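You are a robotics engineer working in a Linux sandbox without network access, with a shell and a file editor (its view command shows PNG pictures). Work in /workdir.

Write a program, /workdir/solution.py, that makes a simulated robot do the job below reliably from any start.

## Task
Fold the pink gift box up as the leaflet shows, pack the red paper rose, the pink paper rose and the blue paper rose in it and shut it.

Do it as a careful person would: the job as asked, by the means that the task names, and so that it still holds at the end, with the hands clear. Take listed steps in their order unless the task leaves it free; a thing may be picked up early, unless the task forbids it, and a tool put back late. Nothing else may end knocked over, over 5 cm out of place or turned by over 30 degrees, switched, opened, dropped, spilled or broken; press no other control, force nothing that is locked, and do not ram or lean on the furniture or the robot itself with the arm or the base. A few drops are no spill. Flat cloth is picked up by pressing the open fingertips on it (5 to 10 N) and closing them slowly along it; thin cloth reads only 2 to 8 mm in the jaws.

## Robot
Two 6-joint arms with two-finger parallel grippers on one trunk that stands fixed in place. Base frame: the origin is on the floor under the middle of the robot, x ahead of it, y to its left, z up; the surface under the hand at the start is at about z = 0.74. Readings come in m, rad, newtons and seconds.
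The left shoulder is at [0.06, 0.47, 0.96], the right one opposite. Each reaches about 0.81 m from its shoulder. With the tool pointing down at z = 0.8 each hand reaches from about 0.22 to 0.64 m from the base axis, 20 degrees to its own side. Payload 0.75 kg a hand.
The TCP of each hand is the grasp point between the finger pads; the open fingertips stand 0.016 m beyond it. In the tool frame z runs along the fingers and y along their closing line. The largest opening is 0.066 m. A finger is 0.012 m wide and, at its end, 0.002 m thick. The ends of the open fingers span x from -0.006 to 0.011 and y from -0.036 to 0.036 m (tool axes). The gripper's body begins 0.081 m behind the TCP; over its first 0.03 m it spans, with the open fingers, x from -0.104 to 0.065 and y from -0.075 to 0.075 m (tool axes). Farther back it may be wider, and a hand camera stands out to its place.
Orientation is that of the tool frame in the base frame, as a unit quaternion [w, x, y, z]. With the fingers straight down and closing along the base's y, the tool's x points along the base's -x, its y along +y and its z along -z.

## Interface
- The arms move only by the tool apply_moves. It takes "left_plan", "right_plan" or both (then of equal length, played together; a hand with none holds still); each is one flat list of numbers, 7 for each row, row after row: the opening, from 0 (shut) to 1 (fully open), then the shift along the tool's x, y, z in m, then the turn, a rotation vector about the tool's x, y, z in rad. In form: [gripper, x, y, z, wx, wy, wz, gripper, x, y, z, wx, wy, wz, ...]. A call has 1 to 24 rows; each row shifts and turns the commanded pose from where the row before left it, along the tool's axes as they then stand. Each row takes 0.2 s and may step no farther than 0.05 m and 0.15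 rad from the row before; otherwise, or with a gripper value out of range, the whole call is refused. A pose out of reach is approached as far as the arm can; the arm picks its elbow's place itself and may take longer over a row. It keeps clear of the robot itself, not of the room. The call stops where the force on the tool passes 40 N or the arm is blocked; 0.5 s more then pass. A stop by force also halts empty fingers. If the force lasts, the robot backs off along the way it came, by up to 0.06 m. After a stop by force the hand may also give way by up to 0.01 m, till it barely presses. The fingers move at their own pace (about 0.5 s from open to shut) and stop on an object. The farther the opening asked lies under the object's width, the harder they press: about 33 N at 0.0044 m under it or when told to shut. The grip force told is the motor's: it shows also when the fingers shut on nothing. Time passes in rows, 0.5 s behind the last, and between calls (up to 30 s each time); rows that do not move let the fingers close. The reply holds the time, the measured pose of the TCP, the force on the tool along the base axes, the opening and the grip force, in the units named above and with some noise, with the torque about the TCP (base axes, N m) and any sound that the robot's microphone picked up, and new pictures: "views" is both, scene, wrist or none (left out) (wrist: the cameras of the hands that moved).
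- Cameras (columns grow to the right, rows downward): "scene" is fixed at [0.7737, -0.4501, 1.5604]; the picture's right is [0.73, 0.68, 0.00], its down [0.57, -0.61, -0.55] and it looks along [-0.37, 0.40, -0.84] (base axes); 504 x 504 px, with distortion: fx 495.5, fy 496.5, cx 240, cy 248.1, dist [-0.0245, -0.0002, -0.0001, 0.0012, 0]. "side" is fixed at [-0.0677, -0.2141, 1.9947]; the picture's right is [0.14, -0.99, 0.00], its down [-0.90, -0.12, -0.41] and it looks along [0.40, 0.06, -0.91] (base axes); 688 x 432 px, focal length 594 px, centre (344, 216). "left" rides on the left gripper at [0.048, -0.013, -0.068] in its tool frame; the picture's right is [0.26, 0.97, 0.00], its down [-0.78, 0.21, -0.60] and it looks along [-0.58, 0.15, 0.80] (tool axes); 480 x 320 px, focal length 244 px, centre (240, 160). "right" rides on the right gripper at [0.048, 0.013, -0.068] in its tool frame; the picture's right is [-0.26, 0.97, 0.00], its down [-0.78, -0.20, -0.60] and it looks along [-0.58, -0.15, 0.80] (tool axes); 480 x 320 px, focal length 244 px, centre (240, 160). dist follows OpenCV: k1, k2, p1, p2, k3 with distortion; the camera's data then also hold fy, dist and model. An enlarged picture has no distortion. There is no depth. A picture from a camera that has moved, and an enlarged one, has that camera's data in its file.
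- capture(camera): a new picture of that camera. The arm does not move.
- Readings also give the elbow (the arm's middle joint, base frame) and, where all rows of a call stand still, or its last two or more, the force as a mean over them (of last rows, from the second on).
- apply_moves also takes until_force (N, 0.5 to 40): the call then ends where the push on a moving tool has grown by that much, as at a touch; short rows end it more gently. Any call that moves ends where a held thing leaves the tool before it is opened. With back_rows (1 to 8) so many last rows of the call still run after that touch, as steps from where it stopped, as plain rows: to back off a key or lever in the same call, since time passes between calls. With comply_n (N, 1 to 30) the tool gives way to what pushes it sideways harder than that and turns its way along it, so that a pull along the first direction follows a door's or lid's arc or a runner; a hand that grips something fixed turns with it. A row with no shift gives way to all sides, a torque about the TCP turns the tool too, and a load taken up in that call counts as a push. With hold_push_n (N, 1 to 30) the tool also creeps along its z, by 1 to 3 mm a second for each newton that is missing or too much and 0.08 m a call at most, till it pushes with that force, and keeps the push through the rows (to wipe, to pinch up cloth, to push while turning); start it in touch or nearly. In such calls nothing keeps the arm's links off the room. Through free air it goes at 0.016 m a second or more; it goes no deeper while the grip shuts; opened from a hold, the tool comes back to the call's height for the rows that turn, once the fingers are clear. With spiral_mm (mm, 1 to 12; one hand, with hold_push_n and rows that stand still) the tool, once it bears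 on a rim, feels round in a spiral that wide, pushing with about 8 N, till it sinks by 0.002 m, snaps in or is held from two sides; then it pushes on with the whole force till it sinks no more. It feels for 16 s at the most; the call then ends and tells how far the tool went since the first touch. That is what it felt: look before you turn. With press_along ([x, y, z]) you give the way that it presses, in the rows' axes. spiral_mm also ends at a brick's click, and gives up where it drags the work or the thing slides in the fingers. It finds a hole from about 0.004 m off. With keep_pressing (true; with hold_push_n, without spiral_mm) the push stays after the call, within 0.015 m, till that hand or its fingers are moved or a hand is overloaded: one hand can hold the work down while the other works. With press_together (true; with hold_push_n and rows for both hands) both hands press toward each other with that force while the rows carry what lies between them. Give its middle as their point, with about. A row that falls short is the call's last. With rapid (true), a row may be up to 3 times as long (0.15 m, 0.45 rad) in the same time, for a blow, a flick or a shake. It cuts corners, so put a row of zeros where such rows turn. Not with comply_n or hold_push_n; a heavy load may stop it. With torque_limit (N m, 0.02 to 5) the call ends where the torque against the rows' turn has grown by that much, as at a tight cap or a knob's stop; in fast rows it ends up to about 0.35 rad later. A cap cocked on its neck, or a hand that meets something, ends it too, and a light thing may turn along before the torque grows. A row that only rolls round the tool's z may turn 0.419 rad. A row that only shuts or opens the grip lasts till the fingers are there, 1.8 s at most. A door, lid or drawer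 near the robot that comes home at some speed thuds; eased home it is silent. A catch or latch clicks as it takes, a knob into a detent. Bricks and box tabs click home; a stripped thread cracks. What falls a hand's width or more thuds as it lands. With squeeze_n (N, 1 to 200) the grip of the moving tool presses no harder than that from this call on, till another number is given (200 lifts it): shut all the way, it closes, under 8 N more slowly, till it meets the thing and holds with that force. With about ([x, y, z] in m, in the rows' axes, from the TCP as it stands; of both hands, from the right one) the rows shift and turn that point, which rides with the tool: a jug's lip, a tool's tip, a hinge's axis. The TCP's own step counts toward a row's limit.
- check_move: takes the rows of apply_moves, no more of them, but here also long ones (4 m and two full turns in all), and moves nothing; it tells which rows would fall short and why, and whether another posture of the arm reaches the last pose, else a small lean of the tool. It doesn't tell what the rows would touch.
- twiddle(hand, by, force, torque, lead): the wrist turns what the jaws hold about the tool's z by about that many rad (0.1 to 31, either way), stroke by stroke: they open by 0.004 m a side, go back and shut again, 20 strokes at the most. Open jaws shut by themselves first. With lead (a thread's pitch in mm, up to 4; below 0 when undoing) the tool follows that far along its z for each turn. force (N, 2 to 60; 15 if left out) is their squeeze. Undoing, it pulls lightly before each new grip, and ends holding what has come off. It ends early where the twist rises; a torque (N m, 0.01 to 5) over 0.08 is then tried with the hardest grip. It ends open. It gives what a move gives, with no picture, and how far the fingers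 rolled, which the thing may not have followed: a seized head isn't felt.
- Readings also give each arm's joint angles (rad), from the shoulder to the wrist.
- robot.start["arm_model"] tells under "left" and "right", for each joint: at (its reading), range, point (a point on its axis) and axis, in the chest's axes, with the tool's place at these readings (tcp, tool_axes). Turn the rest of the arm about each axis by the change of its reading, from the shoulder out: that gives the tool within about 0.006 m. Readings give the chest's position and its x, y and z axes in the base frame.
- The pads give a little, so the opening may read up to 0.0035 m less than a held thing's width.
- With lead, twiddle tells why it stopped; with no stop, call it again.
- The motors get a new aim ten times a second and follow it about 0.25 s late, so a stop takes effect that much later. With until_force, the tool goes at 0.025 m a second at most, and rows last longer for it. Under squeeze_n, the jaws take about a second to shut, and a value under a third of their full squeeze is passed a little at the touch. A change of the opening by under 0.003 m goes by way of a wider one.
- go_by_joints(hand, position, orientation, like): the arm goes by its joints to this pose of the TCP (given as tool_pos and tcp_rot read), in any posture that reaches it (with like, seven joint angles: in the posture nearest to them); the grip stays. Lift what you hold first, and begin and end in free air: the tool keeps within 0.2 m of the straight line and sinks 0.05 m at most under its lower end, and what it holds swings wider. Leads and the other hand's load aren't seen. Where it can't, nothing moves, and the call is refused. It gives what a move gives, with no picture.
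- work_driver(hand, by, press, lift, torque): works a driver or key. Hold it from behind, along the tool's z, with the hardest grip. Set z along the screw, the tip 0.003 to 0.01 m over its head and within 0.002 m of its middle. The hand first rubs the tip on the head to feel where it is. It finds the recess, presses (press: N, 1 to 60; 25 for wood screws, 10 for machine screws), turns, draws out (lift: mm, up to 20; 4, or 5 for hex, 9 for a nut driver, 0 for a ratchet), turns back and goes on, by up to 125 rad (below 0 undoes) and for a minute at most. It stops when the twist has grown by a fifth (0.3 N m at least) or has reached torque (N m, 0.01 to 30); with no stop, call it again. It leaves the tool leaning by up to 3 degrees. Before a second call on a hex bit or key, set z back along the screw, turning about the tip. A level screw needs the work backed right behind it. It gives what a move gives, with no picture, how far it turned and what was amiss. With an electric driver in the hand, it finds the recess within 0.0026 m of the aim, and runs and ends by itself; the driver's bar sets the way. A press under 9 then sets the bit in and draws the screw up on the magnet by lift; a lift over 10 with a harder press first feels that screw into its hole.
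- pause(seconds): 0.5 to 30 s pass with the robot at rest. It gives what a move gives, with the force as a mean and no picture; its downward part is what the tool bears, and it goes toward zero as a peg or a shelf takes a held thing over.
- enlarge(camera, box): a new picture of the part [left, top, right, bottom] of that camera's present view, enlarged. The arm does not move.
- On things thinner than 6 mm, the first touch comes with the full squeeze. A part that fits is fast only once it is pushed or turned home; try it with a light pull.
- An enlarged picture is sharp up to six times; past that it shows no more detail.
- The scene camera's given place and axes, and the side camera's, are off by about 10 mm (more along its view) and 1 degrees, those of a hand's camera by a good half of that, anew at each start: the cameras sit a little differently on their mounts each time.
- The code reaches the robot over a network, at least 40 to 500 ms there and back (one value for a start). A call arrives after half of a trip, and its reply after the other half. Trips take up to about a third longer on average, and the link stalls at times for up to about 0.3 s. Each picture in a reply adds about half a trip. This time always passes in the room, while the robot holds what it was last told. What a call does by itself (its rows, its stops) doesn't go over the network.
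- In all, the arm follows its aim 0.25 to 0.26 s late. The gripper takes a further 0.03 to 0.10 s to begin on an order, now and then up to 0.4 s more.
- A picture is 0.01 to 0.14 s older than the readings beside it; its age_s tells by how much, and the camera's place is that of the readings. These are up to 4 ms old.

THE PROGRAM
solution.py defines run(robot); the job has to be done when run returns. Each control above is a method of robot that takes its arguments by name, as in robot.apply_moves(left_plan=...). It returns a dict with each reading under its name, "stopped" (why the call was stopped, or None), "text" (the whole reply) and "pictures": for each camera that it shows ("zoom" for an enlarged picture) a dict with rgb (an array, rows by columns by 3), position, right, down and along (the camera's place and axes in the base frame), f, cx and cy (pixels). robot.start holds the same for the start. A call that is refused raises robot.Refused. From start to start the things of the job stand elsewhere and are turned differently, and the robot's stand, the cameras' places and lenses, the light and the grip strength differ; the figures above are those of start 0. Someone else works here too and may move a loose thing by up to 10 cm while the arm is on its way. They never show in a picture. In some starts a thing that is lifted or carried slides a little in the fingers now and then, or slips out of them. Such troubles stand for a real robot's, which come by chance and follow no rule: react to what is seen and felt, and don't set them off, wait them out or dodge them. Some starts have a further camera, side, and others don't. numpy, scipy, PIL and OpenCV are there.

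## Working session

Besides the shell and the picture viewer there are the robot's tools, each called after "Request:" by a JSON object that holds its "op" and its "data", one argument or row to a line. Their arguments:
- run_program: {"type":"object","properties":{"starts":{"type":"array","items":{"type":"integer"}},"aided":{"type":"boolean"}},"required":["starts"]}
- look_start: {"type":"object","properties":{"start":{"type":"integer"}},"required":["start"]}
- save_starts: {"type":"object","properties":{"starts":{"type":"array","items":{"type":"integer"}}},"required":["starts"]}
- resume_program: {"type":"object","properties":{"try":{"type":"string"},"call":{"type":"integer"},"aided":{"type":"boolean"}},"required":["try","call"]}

Start 0 reads:
clock: 0.0
left_tool_pos: [0.3404, 0.0929, 1.0388]
left_tcp_rot: [-0.005, 0.002, 1.0, 0.006]
left_force: [-0.7, 1.6, 0.9]
left_wrist_torque: [0.02, 0.01, 0.01]
left_opening: 0.0658
left_gripper_force: 0.0
left_joint angles: [0.932, 0.412, 0.0, 1.068, 0.002, 1.679, 0.927]
left_elbow: [0.1664, 0.3295, 1.2092]
right_tool_pos: [0.378, -0.1753, 0.9715]
right_tcp_rot: [-0.006, -0.002, 1.0, -0.005]
right_force: [0.3, -0.6, -0.2]
right_wrist_torque: [0.0, -0.03, 0.03]
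right_opening: 0.066
right_gripper_force: 0.0
right_joint angles: [0.747, 0.29, 0.0, 1.482, 0.0, 1.388, 0.744]
right_elbow: [0.1641, -0.3762, 1.2296]
chest position: [-0.0, -0.0, 0.96]
chest axes: [[1.0, 0.0004, 0.0], [-0.0004, 1.0, 0.0], [0.0, 0.0, 1.0]]
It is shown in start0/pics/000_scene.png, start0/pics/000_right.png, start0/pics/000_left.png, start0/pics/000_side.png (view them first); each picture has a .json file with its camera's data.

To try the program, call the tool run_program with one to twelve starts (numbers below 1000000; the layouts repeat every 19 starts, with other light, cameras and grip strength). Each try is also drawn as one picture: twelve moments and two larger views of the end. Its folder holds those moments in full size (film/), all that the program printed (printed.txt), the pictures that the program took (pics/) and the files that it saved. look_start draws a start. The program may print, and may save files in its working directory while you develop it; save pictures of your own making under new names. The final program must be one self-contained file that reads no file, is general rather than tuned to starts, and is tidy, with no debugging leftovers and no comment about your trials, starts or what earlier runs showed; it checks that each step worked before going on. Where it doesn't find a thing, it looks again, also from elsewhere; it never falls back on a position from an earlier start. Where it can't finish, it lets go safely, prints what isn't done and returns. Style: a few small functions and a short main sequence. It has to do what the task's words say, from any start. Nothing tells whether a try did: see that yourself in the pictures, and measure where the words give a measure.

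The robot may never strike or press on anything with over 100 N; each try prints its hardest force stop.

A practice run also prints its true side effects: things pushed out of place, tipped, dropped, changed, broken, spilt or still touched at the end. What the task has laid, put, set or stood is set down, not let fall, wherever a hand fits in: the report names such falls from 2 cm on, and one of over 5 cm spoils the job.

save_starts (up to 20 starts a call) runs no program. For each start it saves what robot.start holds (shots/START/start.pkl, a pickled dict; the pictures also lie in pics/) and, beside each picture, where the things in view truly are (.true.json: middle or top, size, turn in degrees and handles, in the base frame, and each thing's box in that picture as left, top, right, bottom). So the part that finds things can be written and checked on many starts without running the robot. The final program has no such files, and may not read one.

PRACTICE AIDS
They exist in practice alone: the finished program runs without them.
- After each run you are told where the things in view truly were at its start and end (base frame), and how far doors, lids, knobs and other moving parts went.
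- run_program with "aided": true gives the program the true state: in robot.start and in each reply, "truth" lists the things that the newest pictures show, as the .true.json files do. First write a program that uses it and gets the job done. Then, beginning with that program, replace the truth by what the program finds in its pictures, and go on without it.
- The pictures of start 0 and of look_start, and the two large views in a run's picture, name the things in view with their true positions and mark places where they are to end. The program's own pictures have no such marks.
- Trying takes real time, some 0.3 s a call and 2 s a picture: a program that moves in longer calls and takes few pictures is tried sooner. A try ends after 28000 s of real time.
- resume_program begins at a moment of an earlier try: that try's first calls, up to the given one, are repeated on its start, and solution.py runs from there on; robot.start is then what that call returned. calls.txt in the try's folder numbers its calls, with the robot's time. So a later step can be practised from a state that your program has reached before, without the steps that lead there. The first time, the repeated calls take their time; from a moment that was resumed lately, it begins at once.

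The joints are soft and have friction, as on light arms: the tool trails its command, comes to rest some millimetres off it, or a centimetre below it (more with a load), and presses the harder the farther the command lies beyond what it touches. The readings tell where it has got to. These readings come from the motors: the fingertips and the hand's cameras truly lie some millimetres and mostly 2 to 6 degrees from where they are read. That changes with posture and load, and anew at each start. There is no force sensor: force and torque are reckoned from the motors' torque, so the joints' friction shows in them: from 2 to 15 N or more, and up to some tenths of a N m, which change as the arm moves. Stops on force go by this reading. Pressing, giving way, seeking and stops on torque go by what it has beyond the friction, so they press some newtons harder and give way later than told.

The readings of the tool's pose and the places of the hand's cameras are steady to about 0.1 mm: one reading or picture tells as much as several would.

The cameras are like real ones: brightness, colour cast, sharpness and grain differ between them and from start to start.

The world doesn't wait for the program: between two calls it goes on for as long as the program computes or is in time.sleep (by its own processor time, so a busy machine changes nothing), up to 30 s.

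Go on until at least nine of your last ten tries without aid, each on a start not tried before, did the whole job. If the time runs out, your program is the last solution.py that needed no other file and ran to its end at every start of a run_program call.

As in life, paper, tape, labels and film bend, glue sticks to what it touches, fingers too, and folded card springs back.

```bash
cd /workdir; ls -laR . | head -100; nproc; free -g; python3 -V
```

```text
.:
total 16
drwxr-xr-x  4 agent agent 4096 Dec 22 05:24 .
drwxr-xr-x 22 root  root  4096 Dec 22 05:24 ..
drwxr-xr-x  2 agent agent 4096 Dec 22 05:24 pics
drwxr-xr-x  3 agent agent 4096 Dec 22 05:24 start0

./pics:
total 8
drwxr-xr-x 2 agent agent 4096 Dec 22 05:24 .
drwxr-xr-x 4 agent agent 4096 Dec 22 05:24 ..

./start0:
total 12
drwxr-xr-x 3 agent agent 4096 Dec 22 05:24 .
drwxr-xr-x 4 agent agent 4096 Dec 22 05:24 ..
drwxr-xr-x 2 agent agent 4096 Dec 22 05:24 pics

./start0/pics:
total 1252
drwxr-xr-x 2 agent agent   4096 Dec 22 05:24 .
drwxr-xr-x 3 agent agent   4096 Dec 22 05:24 ..
-rw-r--r-- 1 agent agent    196 Jan  1  1970 000_left.json
-rw-r--r-- 1 agent agent 224805 Jan  1  1970 000_left.png
-rw-r--r-- 1 agent agent    199 Jan  1  1970 000_right.json
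-rw-r--r-- 1 agent agent 219750 Jan  1  1970 000_right.png
-rw-r--r-- 1 agent agent    278 Jan  1  1970 000_scene.json
-rw-r--r-- 1 agent agent 358702 Jan  1  1970 000_scene.png
-rw-r--r-- 1 agent agent    200 Jan  1  1970 000_side.json
-rw-r--r-- 1 agent agent 447151 Jan  1  1970 000_side.png
2
               total        used        free      shared  buff/cache   available
Mem:               3           0           3           0           0           3
Swap:              0           0           0
Python 3.13.15
```

View /workdir/start0/pics/000_scene.png

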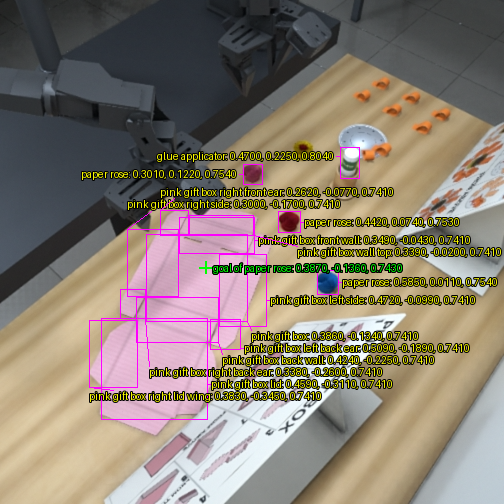

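View /workdir/start0/pics/000_side.png

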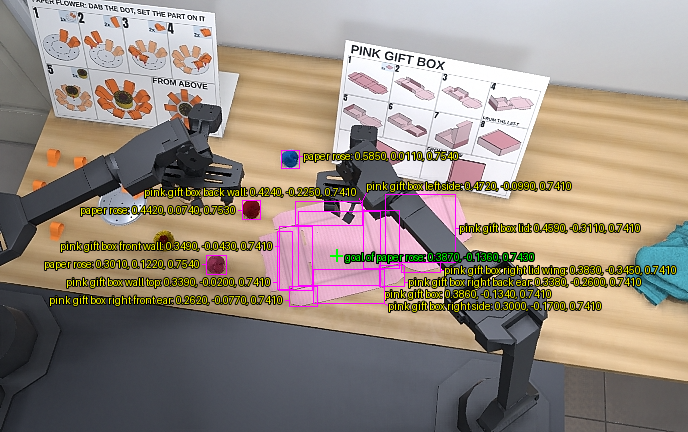

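View /workdir/start0/pics/000_left.png

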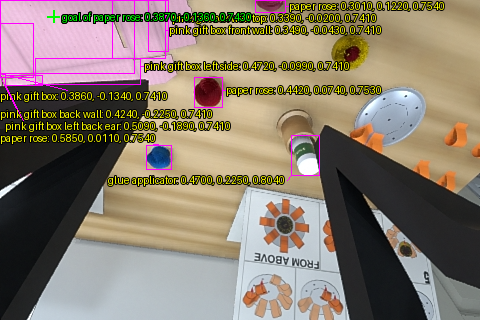

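View /workdir/start0/pics/000_right.png

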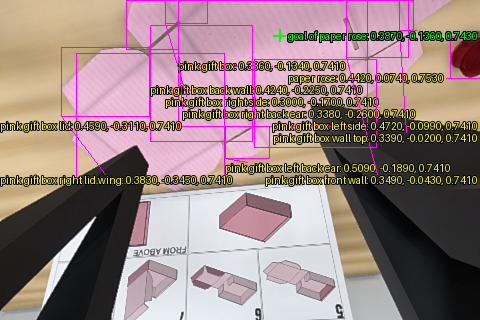

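Request:
{"op": "save_starts", "data": {
  "starts": [0,1,2,3,4,5,6,7,8,9,10,11,12,13,14,15,16,17,18]
}}

```text
shots/0: start.pkl, pics/000_scene.true.json, pics/000_right.true.json, pics/000_left.true.json, pics/000_side.true.json
shots/1: start.pkl, pics/000_scene.true.json, pics/000_right.true.json, pics/000_left.true.json, pics/000_side.true.json
shots/2: start.pkl, pics/000_scene.true.json, pics/000_right.true.json, pics/000_left.true.json, pics/000_side.true.json
shots/3: start.pkl, pics/000_scene.true.json, pics/000_right.true.json, pics/000_left.true.json, pics/000_side.true.json
shots/4: start.pkl, pics/000_scene.true.json, pics/000_right.true.json, pics/000_left.true.json, pics/000_side.true.json
shots/5: start.pkl, pics/000_scene.true.json, pics/000_right.true.json, pics/000_left.true.json, pics/000_side.true.json
shots/6: start.pkl, pics/000_scene.true.json, pics/000_right.true.json, pics/000_left.true.json, pics/000_side.true.json
shots/7: start.pkl, pics/000_scene.true.json, pics/000_right.true.json, pics/000_left.true.json, pics/000_side.true.json
shots/8: start.pkl, pics/000_scene.true.json, pics/000_right.true.json, pics/000_left.true.json, pics/000_side.true.json
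shots/9: start.pkl, pics/000_scene.true.json, pics/000_right.true.json, pics/000_left.true.json, pics/000_side.true.json
shots/10: start.pkl, pics/000_scene.true.json, pics/000_right.true.json, pics/000_left.true.json, pics/000_side.true.json
shots/11: start.pkl, pics/000_scene.true.json, pics/000_right.true.json, pics/000_left.true.json, pics/000_side.true.json
shots/12: start.pkl, pics/000_scene.true.json, pics/000_right.true.json, pics/000_left.true.json, pics/000_side.true.json
shots/13: start.pkl, pics/000_scene.true.json, pics/000_right.true.json, pics/000_left.true.json, pics/000_side.true.json
shots/14: start.pkl, pics/000_scene.true.json, pics/000_right.true.json, pics/000_left.true.json, pics/000_side.true.json
shots/15: start.pkl, pics/000_scene.true.json, pics/000_right.true.json, pics/000_left.true.json, pics/000_side.true.json
shots/16: start.pkl, pics/000_scene.true.json, pics/000_right.true.json, pics/000_left.true.json, pics/000_side.true.json
shots/17: start.pkl, pics/000_scene.true.json, pics/000_right.true.json, pics/000_left.true.json, pics/000_side.true.json
shots/18: start.pkl, pics/000_scene.true.json, pics/000_right.true.json, pics/000_left.true.json, pics/000_side.true.json
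```

```bash
cd /workdir; cat start0/pics/*.json; ls -R shots | head -40; pip list 2>/dev/null
```

```text
{"position": [0.2928, 0.0802, 1.1067], "right": [-0.252, 0.9676, 0.0166], "down": [0.7828, 0.1937, 0.5914], "along": [0.569, 0.1619, -0.8062], "f": 244.4, "cx": 240.0, "cy": 160.0, "age_s": 0.047}{"position": [0.3308, -0.1621, 1.04], "right": [0.2525, 0.9675, -0.0121], "down": [0.7832, -0.1971, 0.5897], "along": [0.5681, -0.1584, -0.8075], "f": 244.4, "cx": 240.0, "cy": 160.0, "age_s": 0.024}{"position": [0.7737, -0.4501, 1.5604], "right": [0.7315, 0.6818, 0.0], "down": [0.5701, -0.6117, -0.5485], "along": [-0.3739, 0.4012, -0.8362], "f": 495.5, "cx": 240.0, "cy": 248.1, "fy": 496.5, "dist": [-0.0245, -0.0002, -0.0001, 0.0012, 0], "model": "radial", "age_s": 0.125}{"position": [-0.0677, -0.2141, 1.9947], "right": [0.1363, -0.9907, 0.0], "down": [-0.9043, -0.1245, -0.4083], "along": [0.4045, 0.0557, -0.9128], "f": 593.5, "cx": 344.0, "cy": 216.0, "age_s": 0.095}shots:
0
1
10
11
12
13
14
15
16
17
18
2
3
4
5
6
7
8
9

shots/0:
pics
start.pkl

shots/0/pics:
000_left.json
000_left.png
000_left.true.json
000_right.json
000_right.png
000_right.true.json
000_scene.json
000_scene.png
000_scene.true.json
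000_side.json
000_side.png
000_side.true.json

shots/1:
```

```bash
cd /workdir; cat shots/0/pics/000_scene.true.json; echo; python3 -c "
import pickle,numpy as np
s=pickle.load(open('shots/0/start.pkl','rb'))
def show(d,p=''):
    for k,v in d.items():
        if isinstance(v,dict): print(p,k); show(v,p+'  ')
        elif isinstance(v,np.ndarray) and v.size>50: print(p,k,v.shape,v.dtype)
        else: print(p,k,repr(v))
show(s)
import scipy,cv2,PIL
print(np.__version__,scipy.__version__,cv2.__version__,PIL.__version__)
"; python3 -c "import mujoco" ; python3 -c "import matplotlib"; ls shots/*/pics/*side.png
```

```text
{"time_s": 0.0, "things": [{"name": "pink gift box", "centre": [0.386, -0.134, 0.741], "size": [0.143, 0.153, 0.003], "yaw": -158.0, "tilt": 0, "foot_top_z": [0.74, 0.743], "box": [146, 234, 247, 321]}, {"name": "paper rose", "centre": [0.442, 0.074, 0.753], "size": [0.042, 0.043, 0.027], "yaw": -66.0, "tilt": 0, "foot_top_z": [0.74, 0.767], "box": [278, 211, 300, 232]}, {"name": "pink gift box inside", "top": [0.387, -0.136, 0.743], "size": [0.116, 0.116], "yaw": -158.0}, {"name": "paper rose", "centre": [0.301, 0.122, 0.754], "size": [0.043, 0.042, 0.027], "yaw": -75.0, "tilt": 0, "foot_top_z": [0.74, 0.767], "box": [243, 164, 262, 184]}, {"name": "paper rose", "centre": [0.585, 0.011, 0.754], "size": [0.042, 0.041, 0.027], "yaw": 98.0, "tilt": 0, "foot_top_z": [0.74, 0.767], "box": [317, 270, 338, 294]}, {"name": "pink gift box back wall", "centre": [0.424, -0.225, 0.741], "moves": "turns", "axis": [-0.92, -0.38, 0.0], "pivot": [0.416, -0.205, 0.741], "now": -0.0, "shut_open": [90.0, 0.0], "box": [136, 297, 218, 342]}, {"name": "pink gift box right side", "centre": [0.3, -0.17, 0.741], "moves": "turns", "axis": [-0.38, 0.92, 0.0], "pivot": [0.32, -0.161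, 0.741], "now": 0.0, "shut_open": [90.0, 0.0], "box": [127, 229, 178, 296]}, {"name": "pink gift box right back ear", "centre": [0.338, -0.26, 0.741], "handles": [[0.348, -0.275, 0.741]], "moves": "turns", "axis": [-0.92, -0.38, 0.0], "pivot": [0.328, -0.237, 0.741], "now": 0.0, "shut_open": [90.0, 0.0], "box": [120, 289, 145, 318]}, {"name": "pink gift box left side", "centre": [0.472, -0.099, 0.741], "moves": "turns", "axis": [0.38, -0.92, 0.0], "pivot": [0.452, -0.107, 0.741], "now": 0.0, "shut_open": [90.0, 0.0], "box": [219, 254, 266, 326]}, {"name": "pink gift box left back ear", "centre": [0.509, -0.189, 0.741], "handles": [[0.508, -0.209, 0.741]], "moves": "turns", "axis": [-0.92, -0.38, 0.0], "pivot": [0.501, -0.166, 0.741], "now": 0.0, "shut_open": [90.0, 0.0], "box": [210, 319, 240, 349]}, {"name": "pink gift box front wall", "centre": [0.349, -0.043, 0.741], "moves": "turns", "axis": [0.92, 0.38, 0.0], "pivot": [0.357, -0.063, 0.741], "now": -0.0, "shut_open": [90.0, 0.0], "box": [179, 217, 254, 253]}, {"name": "pink gift box right front ear", "centre": [0.262, -0.077, 0.741], "handles": [[0.258, -0.056, 0.741]], "moves": "turns", "axis": [0.92, 0.38, 0.0], "pivot": [0.272, -0.102, 0.741], "now": -0.0, "shut_open": [90.0, 0.0], "box": [160, 210, 188, 235]}, {"name": "pink gift box lid", "centre": [0.459, -0.311, 0.741], "moves": "turns", "axis": [-0.92, -0.38, 0.0], "pivot": [0.432, -0.245, 0.741], "now": 0.0, "shut_open": [90.0, 0.0], "box": [101, 318, 207, 419]}, {"name": "pink gift box wall top", "centre": [0.339, -0.02, 0.741], "moves": "turns", "axis": [0.92, 0.38, 0.0], "pivot": [0.341, -0.024, 0.741], "now": 0.0, "shut_open": [90.0, 0.0], "box": [189, 215, 253, 235]}, {"name": "pink gift box right lid wing", "centre": [0.383, -0.345, 0.741], "handles":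 [[0.377, -0.358, 0.741]], "moves": "turns", "axis": [-0.38, 0.92, 0.0], "pivot": [0.397, -0.337, 0.741], "now": 0.0, "shut_open": [90.0, 0.0], "box": [89, 320, 137, 387]}, {"name": "glue applicator", "centre": [0.47, 0.225, 0.804], "size": [0.03, 0.03, 0.1], "yaw": -90.0, "tilt": 0, "foot_top_z": [0.754, 0.854], "box": [340, 147, 359, 178]}]}
 stopped None
 text 'clock: 0.0\nleft_tool_pos: [0.3404, 0.0929, 1.0388]\nleft_tcp_rot: [-0.005, 0.002, 1.0, 0.006]\nleft_force: [-0.7, 1.6, 0.9]\nleft_wrist_torque: [0.02, 0.01, 0.01]\nleft_opening: 0.0658\nleft_gripper_force: 0.0\nleft_joint angles: [0.932, 0.412, 0.0, 1.068, 0.002, 1.679, 0.927]\nleft_elbow: [0.1664, 0.3295, 1.2092]\nright_tool_pos: [0.378, -0.1753, 0.9715]\nright_tcp_rot: [-0.006, -0.002, 1.0, -0.005]\nright_force: [0.3, -0.6, -0.2]\nright_wrist_torque: [0.0, -0.03, 0.03]\nright_opening: 0.066\nright_gripper_force: 0.0\nright_joint angles: [0.747, 0.29, 0.0, 1.482, 0.0, 1.388, 0.744]\nright_elbow: [0.1641, -0.3762, 1.2296]\nchest position: [-0.0, -0.0, 0.96]\nchest axes: [[1.0, 0.0004, 0.0], [-0.0004, 1.0, 0.0], [0.0, 0.0, 1.0]]'
 clock 0.0
 left_tool_pos [0.3404, 0.0929, 1.0388]
 left_tcp_rot [-0.005, 0.002, 1.0, 0.006]
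 left_force [-0.7, 1.6, 0.9]
 left_wrist_torque [0.02, 0.01, 0.01]
 left_opening 0.0658
 left_gripper_force 0.0
 left_joint angles [0.932, 0.412, 0.0, 1.068, 0.002, 1.679, 0.927]
 left_elbow [0.1664, 0.3295, 1.2092]
 right_tool_pos [0.378, -0.1753, 0.9715]
 right_tcp_rot [-0.006, -0.002, 1.0, -0.005]
 right_force [0.3, -0.6, -0.2]
 right_wrist_torque [0.0, -0.03, 0.03]
 right_opening 0.066
 right_gripper_force 0.0
 right_joint angles [0.747, 0.29, 0.0, 1.482, 0.0, 1.388, 0.744]
 right_elbow [0.1641, -0.3762, 1.2296]
 chest position [-0.0, -0.0, 0.96]
 chest axes [[1.0, 0.0004, 0.0], [-0.0004, 1.0, 0.0], [0.0, 0.0, 1.0]]
 pictures
   scene
     position array([ 0.7737, -0.4501,  1.5604])
     right array([0.7315, 0.6818, 0.    ])
     down array([ 0.5701, -0.6117, -0.5485])
     along array([-0.3739,  0.4012, -0.8362])
     f 495.5
     cx 240.0
     cy 248.1
     fy 496.5
     dist array([-0.0245, -0.0002, -0.0001,  0.0012,  0.    ])
     model 'radial'
     age_s 0.125
     rgb (504, 504, 3) uint8
   right
     position array([ 0.3308, -0.1621,  1.04  ])
     right array([ 0.2525,  0.9675, -0.0121])
     down array([ 0.7832, -0.1971,  0.5897])
     along array([ 0.5681, -0.1584, -0.8075])
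     f 244.4
     cx 240.0
     cy 160.0
     age_s 0.024
     rgb (320, 480, 3) uint8
   left
     position array([0.2928, 0.0802, 1.1067])
     right array([-0.252 ,  0.9676,  0.0166])
     down array([0.7828, 0.1937, 0.5914])
     along array([ 0.569 ,  0.1619, -0.8062])
     f 244.4
     cx 240.0
     cy 160.0
     age_s 0.047
     rgb (320, 480, 3) uint8
   side
     position array([-0.0677, -0.2141,  1.9947])
     right array([ 0.1363, -0.9907,  0.    ])
     down array([-0.9043, -0.1245, -0.4083])
     along array([ 0.4045,  0.0557, -0.9128])
     f 593.5
     cx 344.0
     cy 216.0
     age_s 0.095
     rgb (432, 688, 3) uint8
 arm_model
   left
     at [0.93148, 0.41103, 0.0, 1.06849, 0.00157, 1.67918, 0.92694]
     range [[-3.05433, 3.05433], [-1.81514, 1.22173], [0.0, 0.0], [0.03491, 3.10669], [-3.05433, 3.05433], [-1.8326, 2.19911], [-3.05433, 3.05433]]
     point [[0.06, 0.47, -0.0481], [0.06, 0.47, 0.0], [0.06, 0.47, 0.0], [0.1641, 0.33, 0.2512], [0.2829, 0.1701, 0.2694], [0.3423, 0.0902, 0.2786], [0.3411, 0.0916, 0.1738]]
     axis [[0.0, 0.0, -1.0], [0.8025, 0.5966, 0.0], [0.0, 0.0, 0.0], [0.8025, 0.5966, 0.0], [-0.5941, 0.7992, -0.0912], [0.8026, 0.5965, -0.0016], [0.0115, -0.0128, 0.9999]]
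     slides [False, False, False, False, False, False, False]
     tcp [0.3401, 0.0928, 0.0788]
     tool_axes [[-0.9999, 0.0039, 0.0108], [0.004, 0.9999, 0.0127], [-0.0107, 0.0128, -0.9999]]
   right
     at [0.74735, 0.28885, 0.0, 1.48161, 0.00017, 1.38806, 0.74281]
     range [[-3.05433, 3.05433], [-1.81514, 1.22173], [0.0, 0.0], [0.03491, 3.10669], [-3.05433, 3.05433], [-1.8326, 2.19911], [-3.05433, 3.05433]]
     point [[0.06, -0.47, -0.048], [0.06, -0.47, 0.0], [0.06, -0.47, 0.0], [0.1646, -0.3731, 0.2706], [0.3084, -0.2399, 0.2309], [0.3802, -0.1733, 0.2111], [0.3789, -0.1745, 0.1063]]
     axis [[0.0, 0.0, 1.0], [-0.6797, 0.7335, 0.0], [0.0, 0.0, 0.0], [-0.6797, 0.7335, 0.0], [0.7189, 0.6661, -0.1984], [-0.6796, 0.7336, 0.0002], [-0.0126, -0.0114, -0.9999]]
     slides [False, False, False, False, False, False, False]
     tcp [0.3778, -0.1755, 0.0114]
     tool_axes [[-0.9999, -0.0035, 0.0118], [-0.0037, 0.9999, -0.0113], [-0.0118, -0.0114, -0.9999]]
2.3.5 1.16.1 4.12.0 12.3.0
shots/0/pics/000_side.png
shots/1/pics/000_side.png
shots/10/pics/000_side.png
shots/11/pics/000_side.png
shots/12/pics/000_side.png
shots/13/pics/000_side.png
shots/14/pics/000_side.png
shots/15/pics/000_side.png
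shots/16/pics/000_side.png
shots/17/pics/000_side.png
shots/18/pics/000_side.png
shots/2/pics/000_side.png
shots/3/pics/000_side.png
shots/4/pics/000_side.png
shots/5/pics/000_side.png
shots/6/pics/000_side.png
shots/7/pics/000_side.png
shots/8/pics/000_side.png
shots/9/pics/000_side.pngTraceback (most recent call last):
  File "<string>", line 1, in <module>
    import matplotlib
ModuleNotFoundError: No module named 'matplotlib'
```

View /workdir/shots/0/pics/000_scene.png

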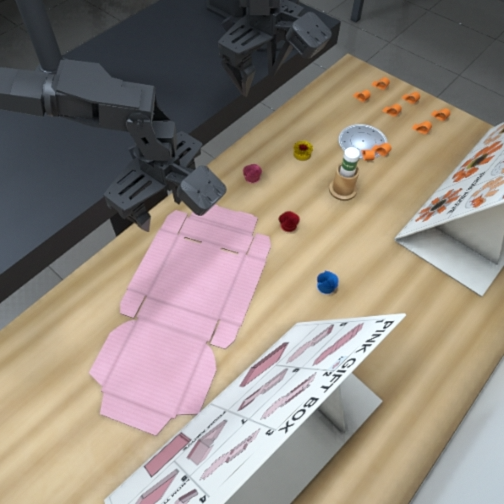

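```bash
cd /workdir; python3 -c "
import importlib.metadata as m
print([ (d.metadata['Name'],d.version) for d in m.distributions()])"
mkdir -p tmp; python3 -c "
from PIL import Image
ims=[Image.open(f'shots/{i}/pics/000_scene.png') for i in range(19)]
print([i.size for i in ims])
for k in range(0,19,6):
  W=Image.new('RGB',(504*3,504*2))
  for j,im in enumerate(ims[k:k+6]): W.paste(im,((j%3)*504,(j//3)*504))
  W.save(f'tmp/scenes{k}.png')
"
python3 -c "
import json
for i in range(19):
    d={}
    for c in ['scene','side','left','right']:
        for t in json.load(open(f'shots/{i}/pics/000_{c}.true.json'))['things']:
            d[(t['name'],tuple(t.get('centre',t.get('top'))))]=t
    print(i,[ (k[1],t['yaw'],t['size']) for k,t in d.items() if k[0]=='pink gift box'],[k[1][:2] for k in d if k[0]=='paper rose'], set(k[0] for k in d if 'pink' not in k[0]))
"
```

```text
[('opencv-python-headless', '4.12.0.88'), ('PyOpenGL', '3.1.10'), ('scipy', '1.16.1'), ('pillow', '12.3.0'), ('fsspec', '2024.12.0'), ('numpy', '2.3.5'), ('absl-py', '2.2.2'), ('glfw', '2.10.0'), ('mujoco', '3.10.0'), ('etils', '1.12.0'), ('typing_extensions', '4.15.0'), ('importlib_resources', '6.4.4'), ('zipp', '3.21.0')]
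[(504, 504), (504, 504), (504, 504), (504, 504), (504, 504), (504, 504), (504, 504), (504, 504), (504, 504), (504, 504), (504, 504), (504, 504), (504, 504), (504, 504), (504, 504), (504, 504), (504, 504), (504, 504), (504, 504)]
0 [((0.386, -0.134, 0.741), -158.0, [0.143, 0.153, 0.003])] [(0.442, 0.074), (0.301, 0.122), (0.585, 0.011)] {'paper rose', 'glue applicator'}
1 [((0.354, -0.061, 0.741), 171.0, [0.143, 0.153, 0.003])] [(0.533, 0.154), (0.345, 0.172), (0.631, 0.075)] {'paper rose', 'glue applicator', 'fringed pompom'}
2 [((0.437, -0.123, 0.741), -154.0, [0.143, 0.153, 0.003])] [(0.306, 0.073), (0.374, 0.205), (0.558, 0.195)] {'paper rose', 'glue applicator', 'fringed pompom'}
3 [((0.416, -0.093, 0.741), 164.0, [0.143, 0.153, 0.003])] [(0.567, 0.172), (0.292, 0.107), (0.609, 0.079)] {'paper rose', 'glue applicator', 'fringed pompom'}
4 [((0.349, -0.161, 0.741), 141.0, [0.143, 0.153, 0.003])] [(0.321, 0.098), (0.493, 0.058), (0.535, -0.016)] {'paper rose', 'glue applicator', 'fringed pompom'}
5 [((0.256, -0.019, 0.741), 172.0, [0.143, 0.153, 0.003])] [(0.459, 0.146), (0.299, 0.269), (0.455, 0.272)] {'dotted tin lid', 'paper rose', 'glue applicator', 'fringed pompom'}
6 [((0.443, -0.084, 0.741), 171.0, [0.143, 0.153, 0.003])] [(0.269, 0.103), (0.362, 0.202), (0.511, 0.16)] {'paper rose', 'glue applicator', 'fringed pompom'}
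7 [((0.298, -0.078, 0.741), 156.0, [0.143, 0.153, 0.003])] [(0.272, 0.147), (0.414, 0.213), (0.35, 0.26)] {'paper rose', 'glue applicator', 'fringed pompom'}
8 [((0.371, -0.074, 0.741), 170.0, [0.143, 0.153, 0.003])] [(0.531, 0.149), (0.406, 0.214), (0.299, 0.179)] {'dotted tin lid', 'paper rose', 'glue applicator', 'fringed pompom'}
9 [((0.44, -0.1, 0.741), -165.0, [0.143, 0.153, 0.003])] [(0.536, 0.14), (0.458, 0.225), (0.322, 0.282)] {'dotted tin lid', 'paper rose', 'glue applicator', 'fringed pompom'}
10 [((0.441, -0.213, 0.741), 169.0, [0.143, 0.153, 0.003])] [(0.362, 0.158), (0.389, -0.002), (0.534, 0.107)] {'paper rose', 'glue applicator', 'fringed pompom'}
11 [((0.363, -0.123, 0.741), 161.0, [0.143, 0.153, 0.003])] [(0.375, 0.119), (0.487, 0.218), (0.465, 0.129)] {'dotted tin lid', 'paper rose', 'glue applicator', 'fringed pompom'}
12 [((0.464, -0.071, 0.741), 171.0, [0.143, 0.153, 0.003])] [(0.285, 0.037), (0.462, 0.145), (0.328, 0.176)] {'glue applicator', 'loop petal', 'dotted tin lid', 'paper rose', 'fringed pompom'}
13 [((0.394, -0.141, 0.741), 164.0, [0.143, 0.153, 0.003])] [(0.291, 0.074), (0.36, 0.1), (0.426, 0.196)] {'dotted tin lid', 'paper rose', 'glue applicator', 'fringed pompom'}
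14 [((0.322, -0.073, 0.741), -174.0, [0.143, 0.153, 0.003])] [(0.495, 0.063), (0.539, 0.191), (0.333, 0.211)] {'dotted tin lid', 'paper rose', 'glue applicator', 'fringed pompom'}
15 [((0.322, -0.097, 0.741), -179.0, [0.143, 0.153, 0.003])] [(0.531, -0.081), (0.415, 0.125), (0.499, 0.091)] {'paper rose', 'glue applicator'}
16 [((0.3, -0.059, 0.741), 168.0, [0.143, 0.153, 0.003])] [(0.493, -0.02), (0.478, 0.06), (0.341, 0.174)] {'paper rose', 'glue applicator', 'fringed pompom'}
17 [((0.417, -0.24, 0.741), -154.0, [0.143, 0.153, 0.003])] [(0.431, -0.021), (0.515, -0.011), (0.403, 0.092)] {'paper rose', 'glue applicator', 'fringed pompom'}
18 [((0.408, -0.094, 0.741), 169.0, [0.143, 0.153, 0.003])] [(0.405, 0.205), (0.655, 0.131), (0.551, 0.211)] {'paper rose', 'glue applicator'}
```

View /workdir/tmp/scenes0.png

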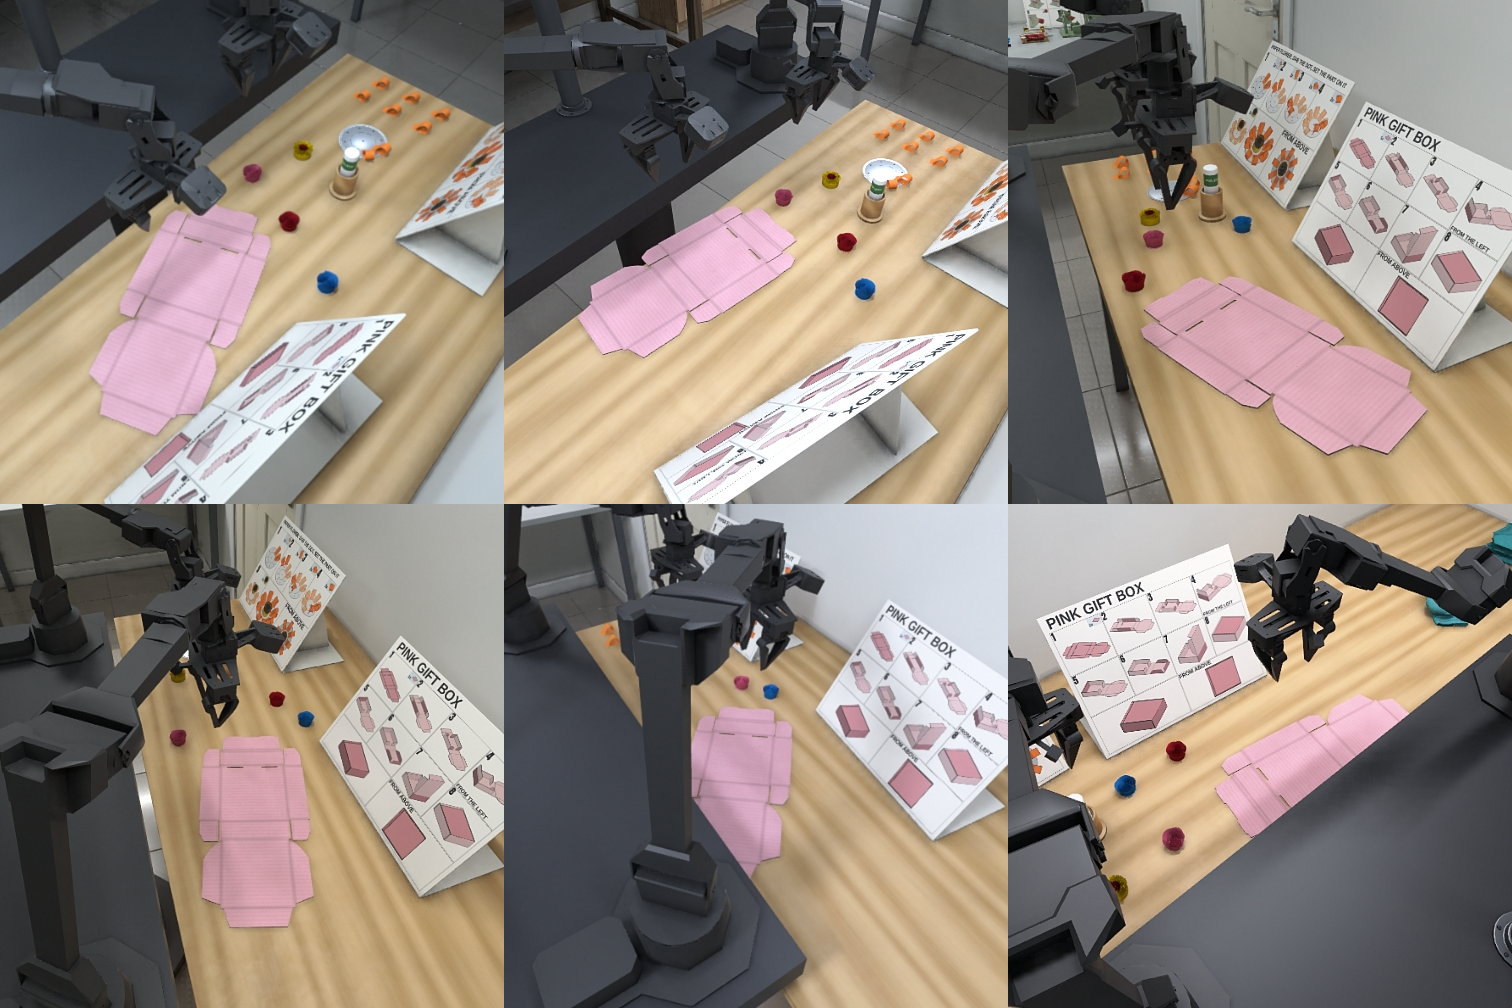

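View /workdir/tmp/scenes6.png

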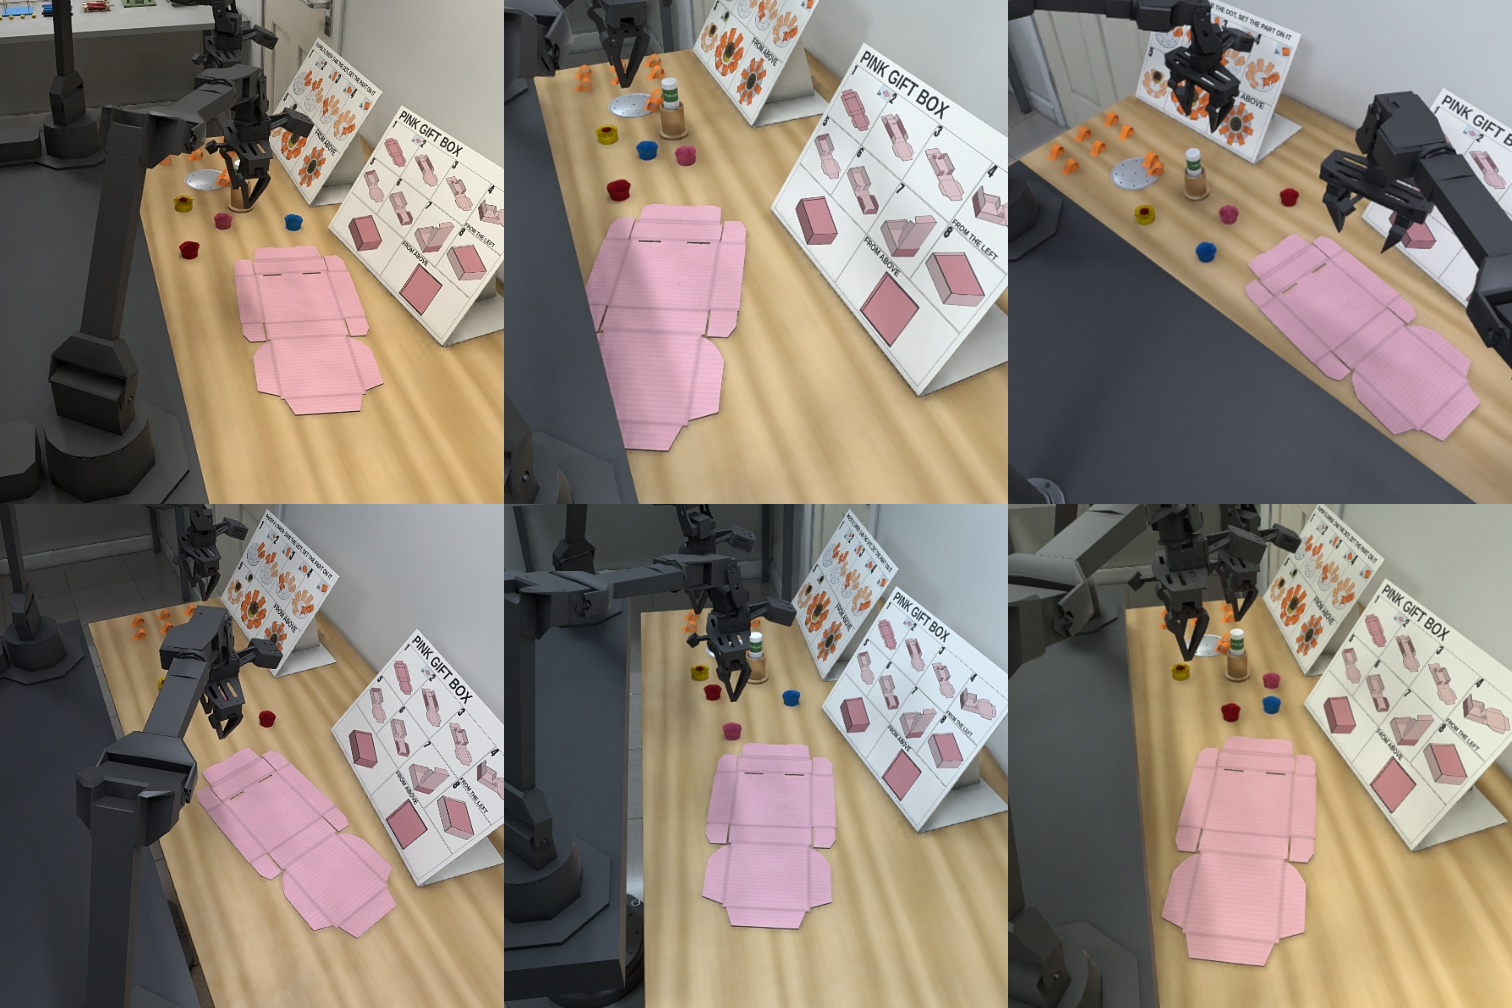

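View /workdir/tmp/scenes12.png

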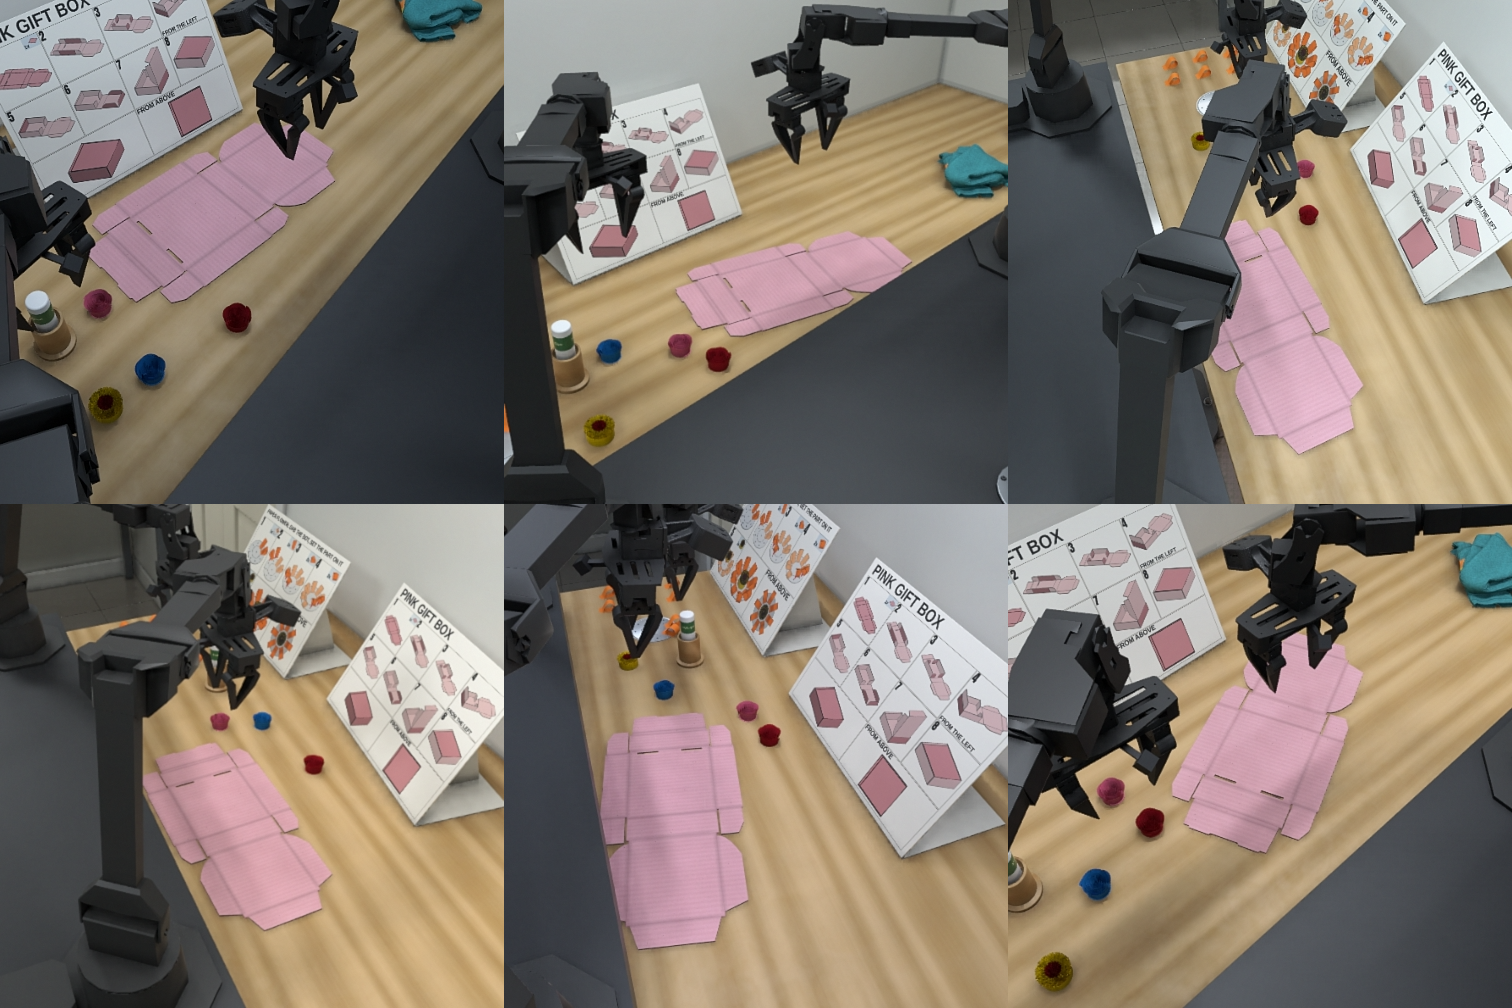

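```bash
cd /workdir; cat > solution.py <<'EOF'
import numpy as np
def run(robot):
    print([a for a in dir(robot) if not a.startswith('_')])
    for t in robot.start.get('truth', []): print(t)
    print(robot.start.keys())
    for box in ([25,35,270,260],[35,90,135,190],[75,80,175,180],[120,65,220,165],[165,50,265,150],[45,140,145,240],[130,110,230,210],[170,100,270,200],[90,160,190,260]):
        r = robot.enlarge(camera='scene', box=box)
        print(r['text'], r['pictures']['zoom']['rgb'].shape)
EOF
```

```text
(no output)
```

Request:
{"op": "run_program", "data": {
  "starts": [5],
  "aided": true
}}

```text
start 5: the program ran to its end; ended at 1 s after 9 calls; force stops 0; side effects: none; picture: runs/002_start5/film.png
truly, at the start (base frame, m): pink gift box middle [0.256, -0.019, 0.741], turned 172.0 degrees; paper rose middle [0.459, 0.146, 0.753], turned 35.0 degrees; pink gift box inside top [0.256, -0.02, 0.743], turned 172.0 degrees; paper rose middle [0.299, 0.269, 0.754], turned -168.0 degrees; paper rose middle [0.455, 0.272, 0.754], turned 84.0 degrees; glue applicator middle [0.42, 0.375, 0.804], turned -90.0 degrees; fringed pompom middle [0.29, 0.4, 0.751], turned 90.0 degrees; dotted tin lid middle [0.375, 0.525, 0.752], turned -90.0 degrees; pink gift box front wall middle [0.27, 0.079, 0.741], turned to -0.0 degrees (shut 90.0, open 0.0); pink gift box left side middle [0.348, -0.031, 0.741], turned to -0.0 degrees (shut 90.0, open 0.0); pink gift box wall top middle [0.273, 0.103, 0.741], turned to 0.0 degrees (shut 90.0, open 0.0); pink gift box left front ear middle [0.362, 0.068, 0.741], turned to -0.0 degrees (shut 90.0, open 0.0); pink gift box inner wall middle [0.276, 0.128, 0.741], turned to 0.0 degrees (shut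 90.0, open 0.0); pink gift box right side middle [0.164, -0.006, 0.741], turned to -0.0 degrees (shut 90.0, open 0.0); pink gift box right front ear middle [0.178, 0.094, 0.741], turned to -0.0 degrees (shut 90.0, open 0.0); pink gift box back wall middle [0.243, -0.116, 0.741], turned to -0.0 degrees (shut 90.0, open 0.0)
truly, at the end (base frame, m): pink gift box middle [0.256, -0.019, 0.741], turned 172.0 degrees; paper rose middle [0.459, 0.146, 0.753], turned 35.0 degrees; pink gift box inside top [0.256, -0.02, 0.743], turned 172.0 degrees; paper rose middle [0.299, 0.269, 0.754], turned -168.0 degrees; paper rose middle [0.455, 0.272, 0.754], turned 84.0 degrees; glue applicator middle [0.42, 0.375, 0.804], turned -90.0 degrees; fringed pompom middle [0.29, 0.4, 0.751], turned 90.0 degrees; dotted tin lid middle [0.375, 0.525, 0.752], turned -90.0 degrees; pink gift box front wall middle [0.27, 0.079, 0.741], turned to -0.0 degrees (shut 90.0, open 0.0); pink gift box left side middle [0.348, -0.031, 0.741], turned to -0.0 degrees (shut 90.0, open 0.0); pink gift box wall top middle [0.273, 0.103, 0.741], turned to 0.0 degrees (shut 90.0, open 0.0); pink gift box left front ear middle [0.362, 0.068, 0.741], turned to -0.0 degrees (shut 90.0, open 0.0); pink gift box inner wall middle [0.276, 0.128, 0.741], turned to 0.0 degrees (shut 90.0, open 0.0); pink gift box right side middle [0.164, -0.006, 0.741], turned to -0.0 degrees (shut 90.0, open 0.0); pink gift box right front ear middle [0.178, 0.094, 0.741], turned to -0.0 degrees (shut 90.0, open 0.0); pink gift box back wall middle [0.243, -0.116, 0.741], turned to -0.0 degrees (shut 90.0, open 0.0)
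truly, parts that move: pink gift box front wall turns from 90 (shut) to 0 (open) degrees: -0 at the start, -0 to -0 on the way, -0 at the end; pink gift box left side turns from 90 (shut) to 0 (open) degrees: -0 at the start, -0 to -0 on the way, -0 at the end; pink gift box wall top turns from 90 (shut) to 0 (open) degrees: 0 at the start, 0 to 0 on the way, 0 at the end; pink gift box left front ear turns from 90 (shut) to 0 (open) degrees: -0 at the start, -0 to -0 on the way, -0 at the end; pink gift box inner wall turns from 90 (shut) to 0 (open) degrees: 0 at the start, 0 to 0 on the way, 0 at the end; pink gift box right side turns from 90 (shut) to 0 (open) degrees: -0 at the start, -0 to -0 on the way, -0 at the end; pink gift box right front ear turns from 90 (shut) to 0 (open) degrees: -0 at the start, -0 to -0 on the way, -0 at the end; pink gift box back wall turns from 90 (shut) to 0 (open) degrees: -0 at the start, -0 to -0 on the way, -0 at the end
: [0.27, 0.079, 0.741], 'moves': 'turns', 'axis': [0.99, -0.14, 0.0], 'pivot': [0.267, 0.057, 0.741], 'now': -0.0, 'shut_open': [90.0, 0.0]}
{'name': 'pink gift box left side', 'centre': [0.348, -0.031, 0.741], 'moves': 'turns', 'axis': [-0.14, -0.99, 0.0], 'pivot': [0.327, -0.028, 0.741], 'now': -0.0, 'shut_open': [90.0, 0.0]}
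{'name': 'pink gift box wall top', 'centre': [0.273, 0.103, 0.741], 'moves': 'turns', 'axis': [0.99, -0.14, 0.0], 'pivot': [0.273, 0.1, 0.741], 'now': 0.0, 'shut_open': [90.0, 0.0]}
{'name': 'pink gift box left front ear', 'centre': [0.362, 0.068, 0.741], 'handles': [[0.356, 0.09, 0.741]], 'moves': 'turns', 'axis': [0.99, -0.14, 0.0], 'pivot': [0.359, 0.041, 0.741], 'now': -0.0, 'shut_open': [90.0, 0.0]}
{'name': 'pink gift box inner wall', 'centre': [0.276, 0.128, 0.741], 'handles': [[0.278, 0.141, 0.741]], 'moves': 'turns', 'axis': [0.99, -0.14, 0.0], 'pivot': [0.274, 0.107, 0.741], 'now': 0.0, 'shut_open': [90.0, 0.0]}
{'name': 'pink gift box right side', 'centre': [0.164, -0.006, 0.741], 'moves': 'turns', 'axis': [0.14, 0.99, 0.0], 'pivot': [0.185, -0.009, 0.741], 'now': -0.0, 'shut_open': [90.0, 0.0]}
{'name': 'pink gift box right front ear', 'centre': [0.178, 0.094, 0.741], 'handles': [[0.185, 0.114, 0.741]], 'moves': 'turns', 'axis': [0.99, -0.14, 0.0], 'pivot': [0.173, 0.067, 0.741], 'now': -0.0, 'shut_open': [90.0, 0.0]}
{'name': 'pink gift box back wall', 'centre': [0.243, -0.116, 0.741], 'moves': 'turns', 'axis': [-0.99, 0.14, 0.0], 'pivot': [0.246, -0.094, 0.741], 'now': -0.0, 'shut_open': [90.0, 0.0]}
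dict_keys(['stopped', 'text', 'clock', 'left_tool_pos', 'left_tcp_rot', 'left_force', 'left_wrist_torque', 'left_opening', 'left_gripper_force', 'left_joint angles', 'left_elbow', 'right_tool_pos', 'right_tcp_rot', 'right_force', 'right_wrist_torque', 'right_opening', 'right_gripper_force', 'right_joint angles', 'right_elbow', 'chest position', 'chest axes', 'truth', 'pictures', 'arm_model'])
2.04 times; it has an f, cx and cy of its own (504, 504, 3)
4.96 times; it has an f, cx and cy of its own (504, 504, 3)
4.98 times; it has an f, cx and cy of its own (504, 504, 3)
5.00 times; it has an f, cx and cy of its own (504, 504, 3)
5.00 times; it has an f, cx and cy of its own (504, 504, 3)
4.98 times; it has an f, cx and cy of its own (504, 504, 3)
5.02 times; it has an f, cx and cy of its own (504, 504, 3)
5.02 times; it has an f, cx and cy of its own (504, 504, 3)
5.01 times; it has an f, cx and cy of its own (504, 504, 3)
```

```bash
cd /workdir; ls -R runs/002_start5; cat runs/002_start5/calls.txt; head -1 runs/002_start5/printed.txt; python3 -c "
from PIL import Image
import glob
fs=sorted(glob.glob('runs/002_start5/pics/*zoom*.png'))
W=Image.new('RGB',(504*3,504*3))
for j,f in enumerate(fs): W.paste(Image.open(f),((j%3)*504,(j//3)*504))
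W.save('tmp/leaf.png')
"
```

```text
runs/002_start5:
calls.txt
film
film.png
pics
printed.txt
solution.py

runs/002_start5/film:
00_0s.png
01_0s.png
02_0s.png
03_0s.png
04_0s.png
05_0s.png
06_1s.png
07_1s.png
08_1s.png
09_1s.png
10_1s.png
11_1s.png

runs/002_start5/pics:
000_left.json
000_left.png
000_right.json
000_right.png
000_scene.json
000_scene.png
000_side.json
000_side.png
001_zoom.json
001_zoom.png
002_zoom.json
002_zoom.png
003_zoom.json
003_zoom.png
004_zoom.json
004_zoom.png
005_zoom.json
005_zoom.png
006_zoom.json
006_zoom.png
007_zoom.json
007_zoom.png
008_zoom.json
008_zoom.png
009_zoom.json
009_zoom.png
1 0.1 s enlarge
2 0.2 s enlarge
3 0.4 s enlarge
4 0.6 s enlarge
5 0.7 s enlarge
6 0.9 s enlarge
7 1.1 s enlarge
8 1.2 s enlarge
9 1.4 s enlarge
['Refused', 'start']
```

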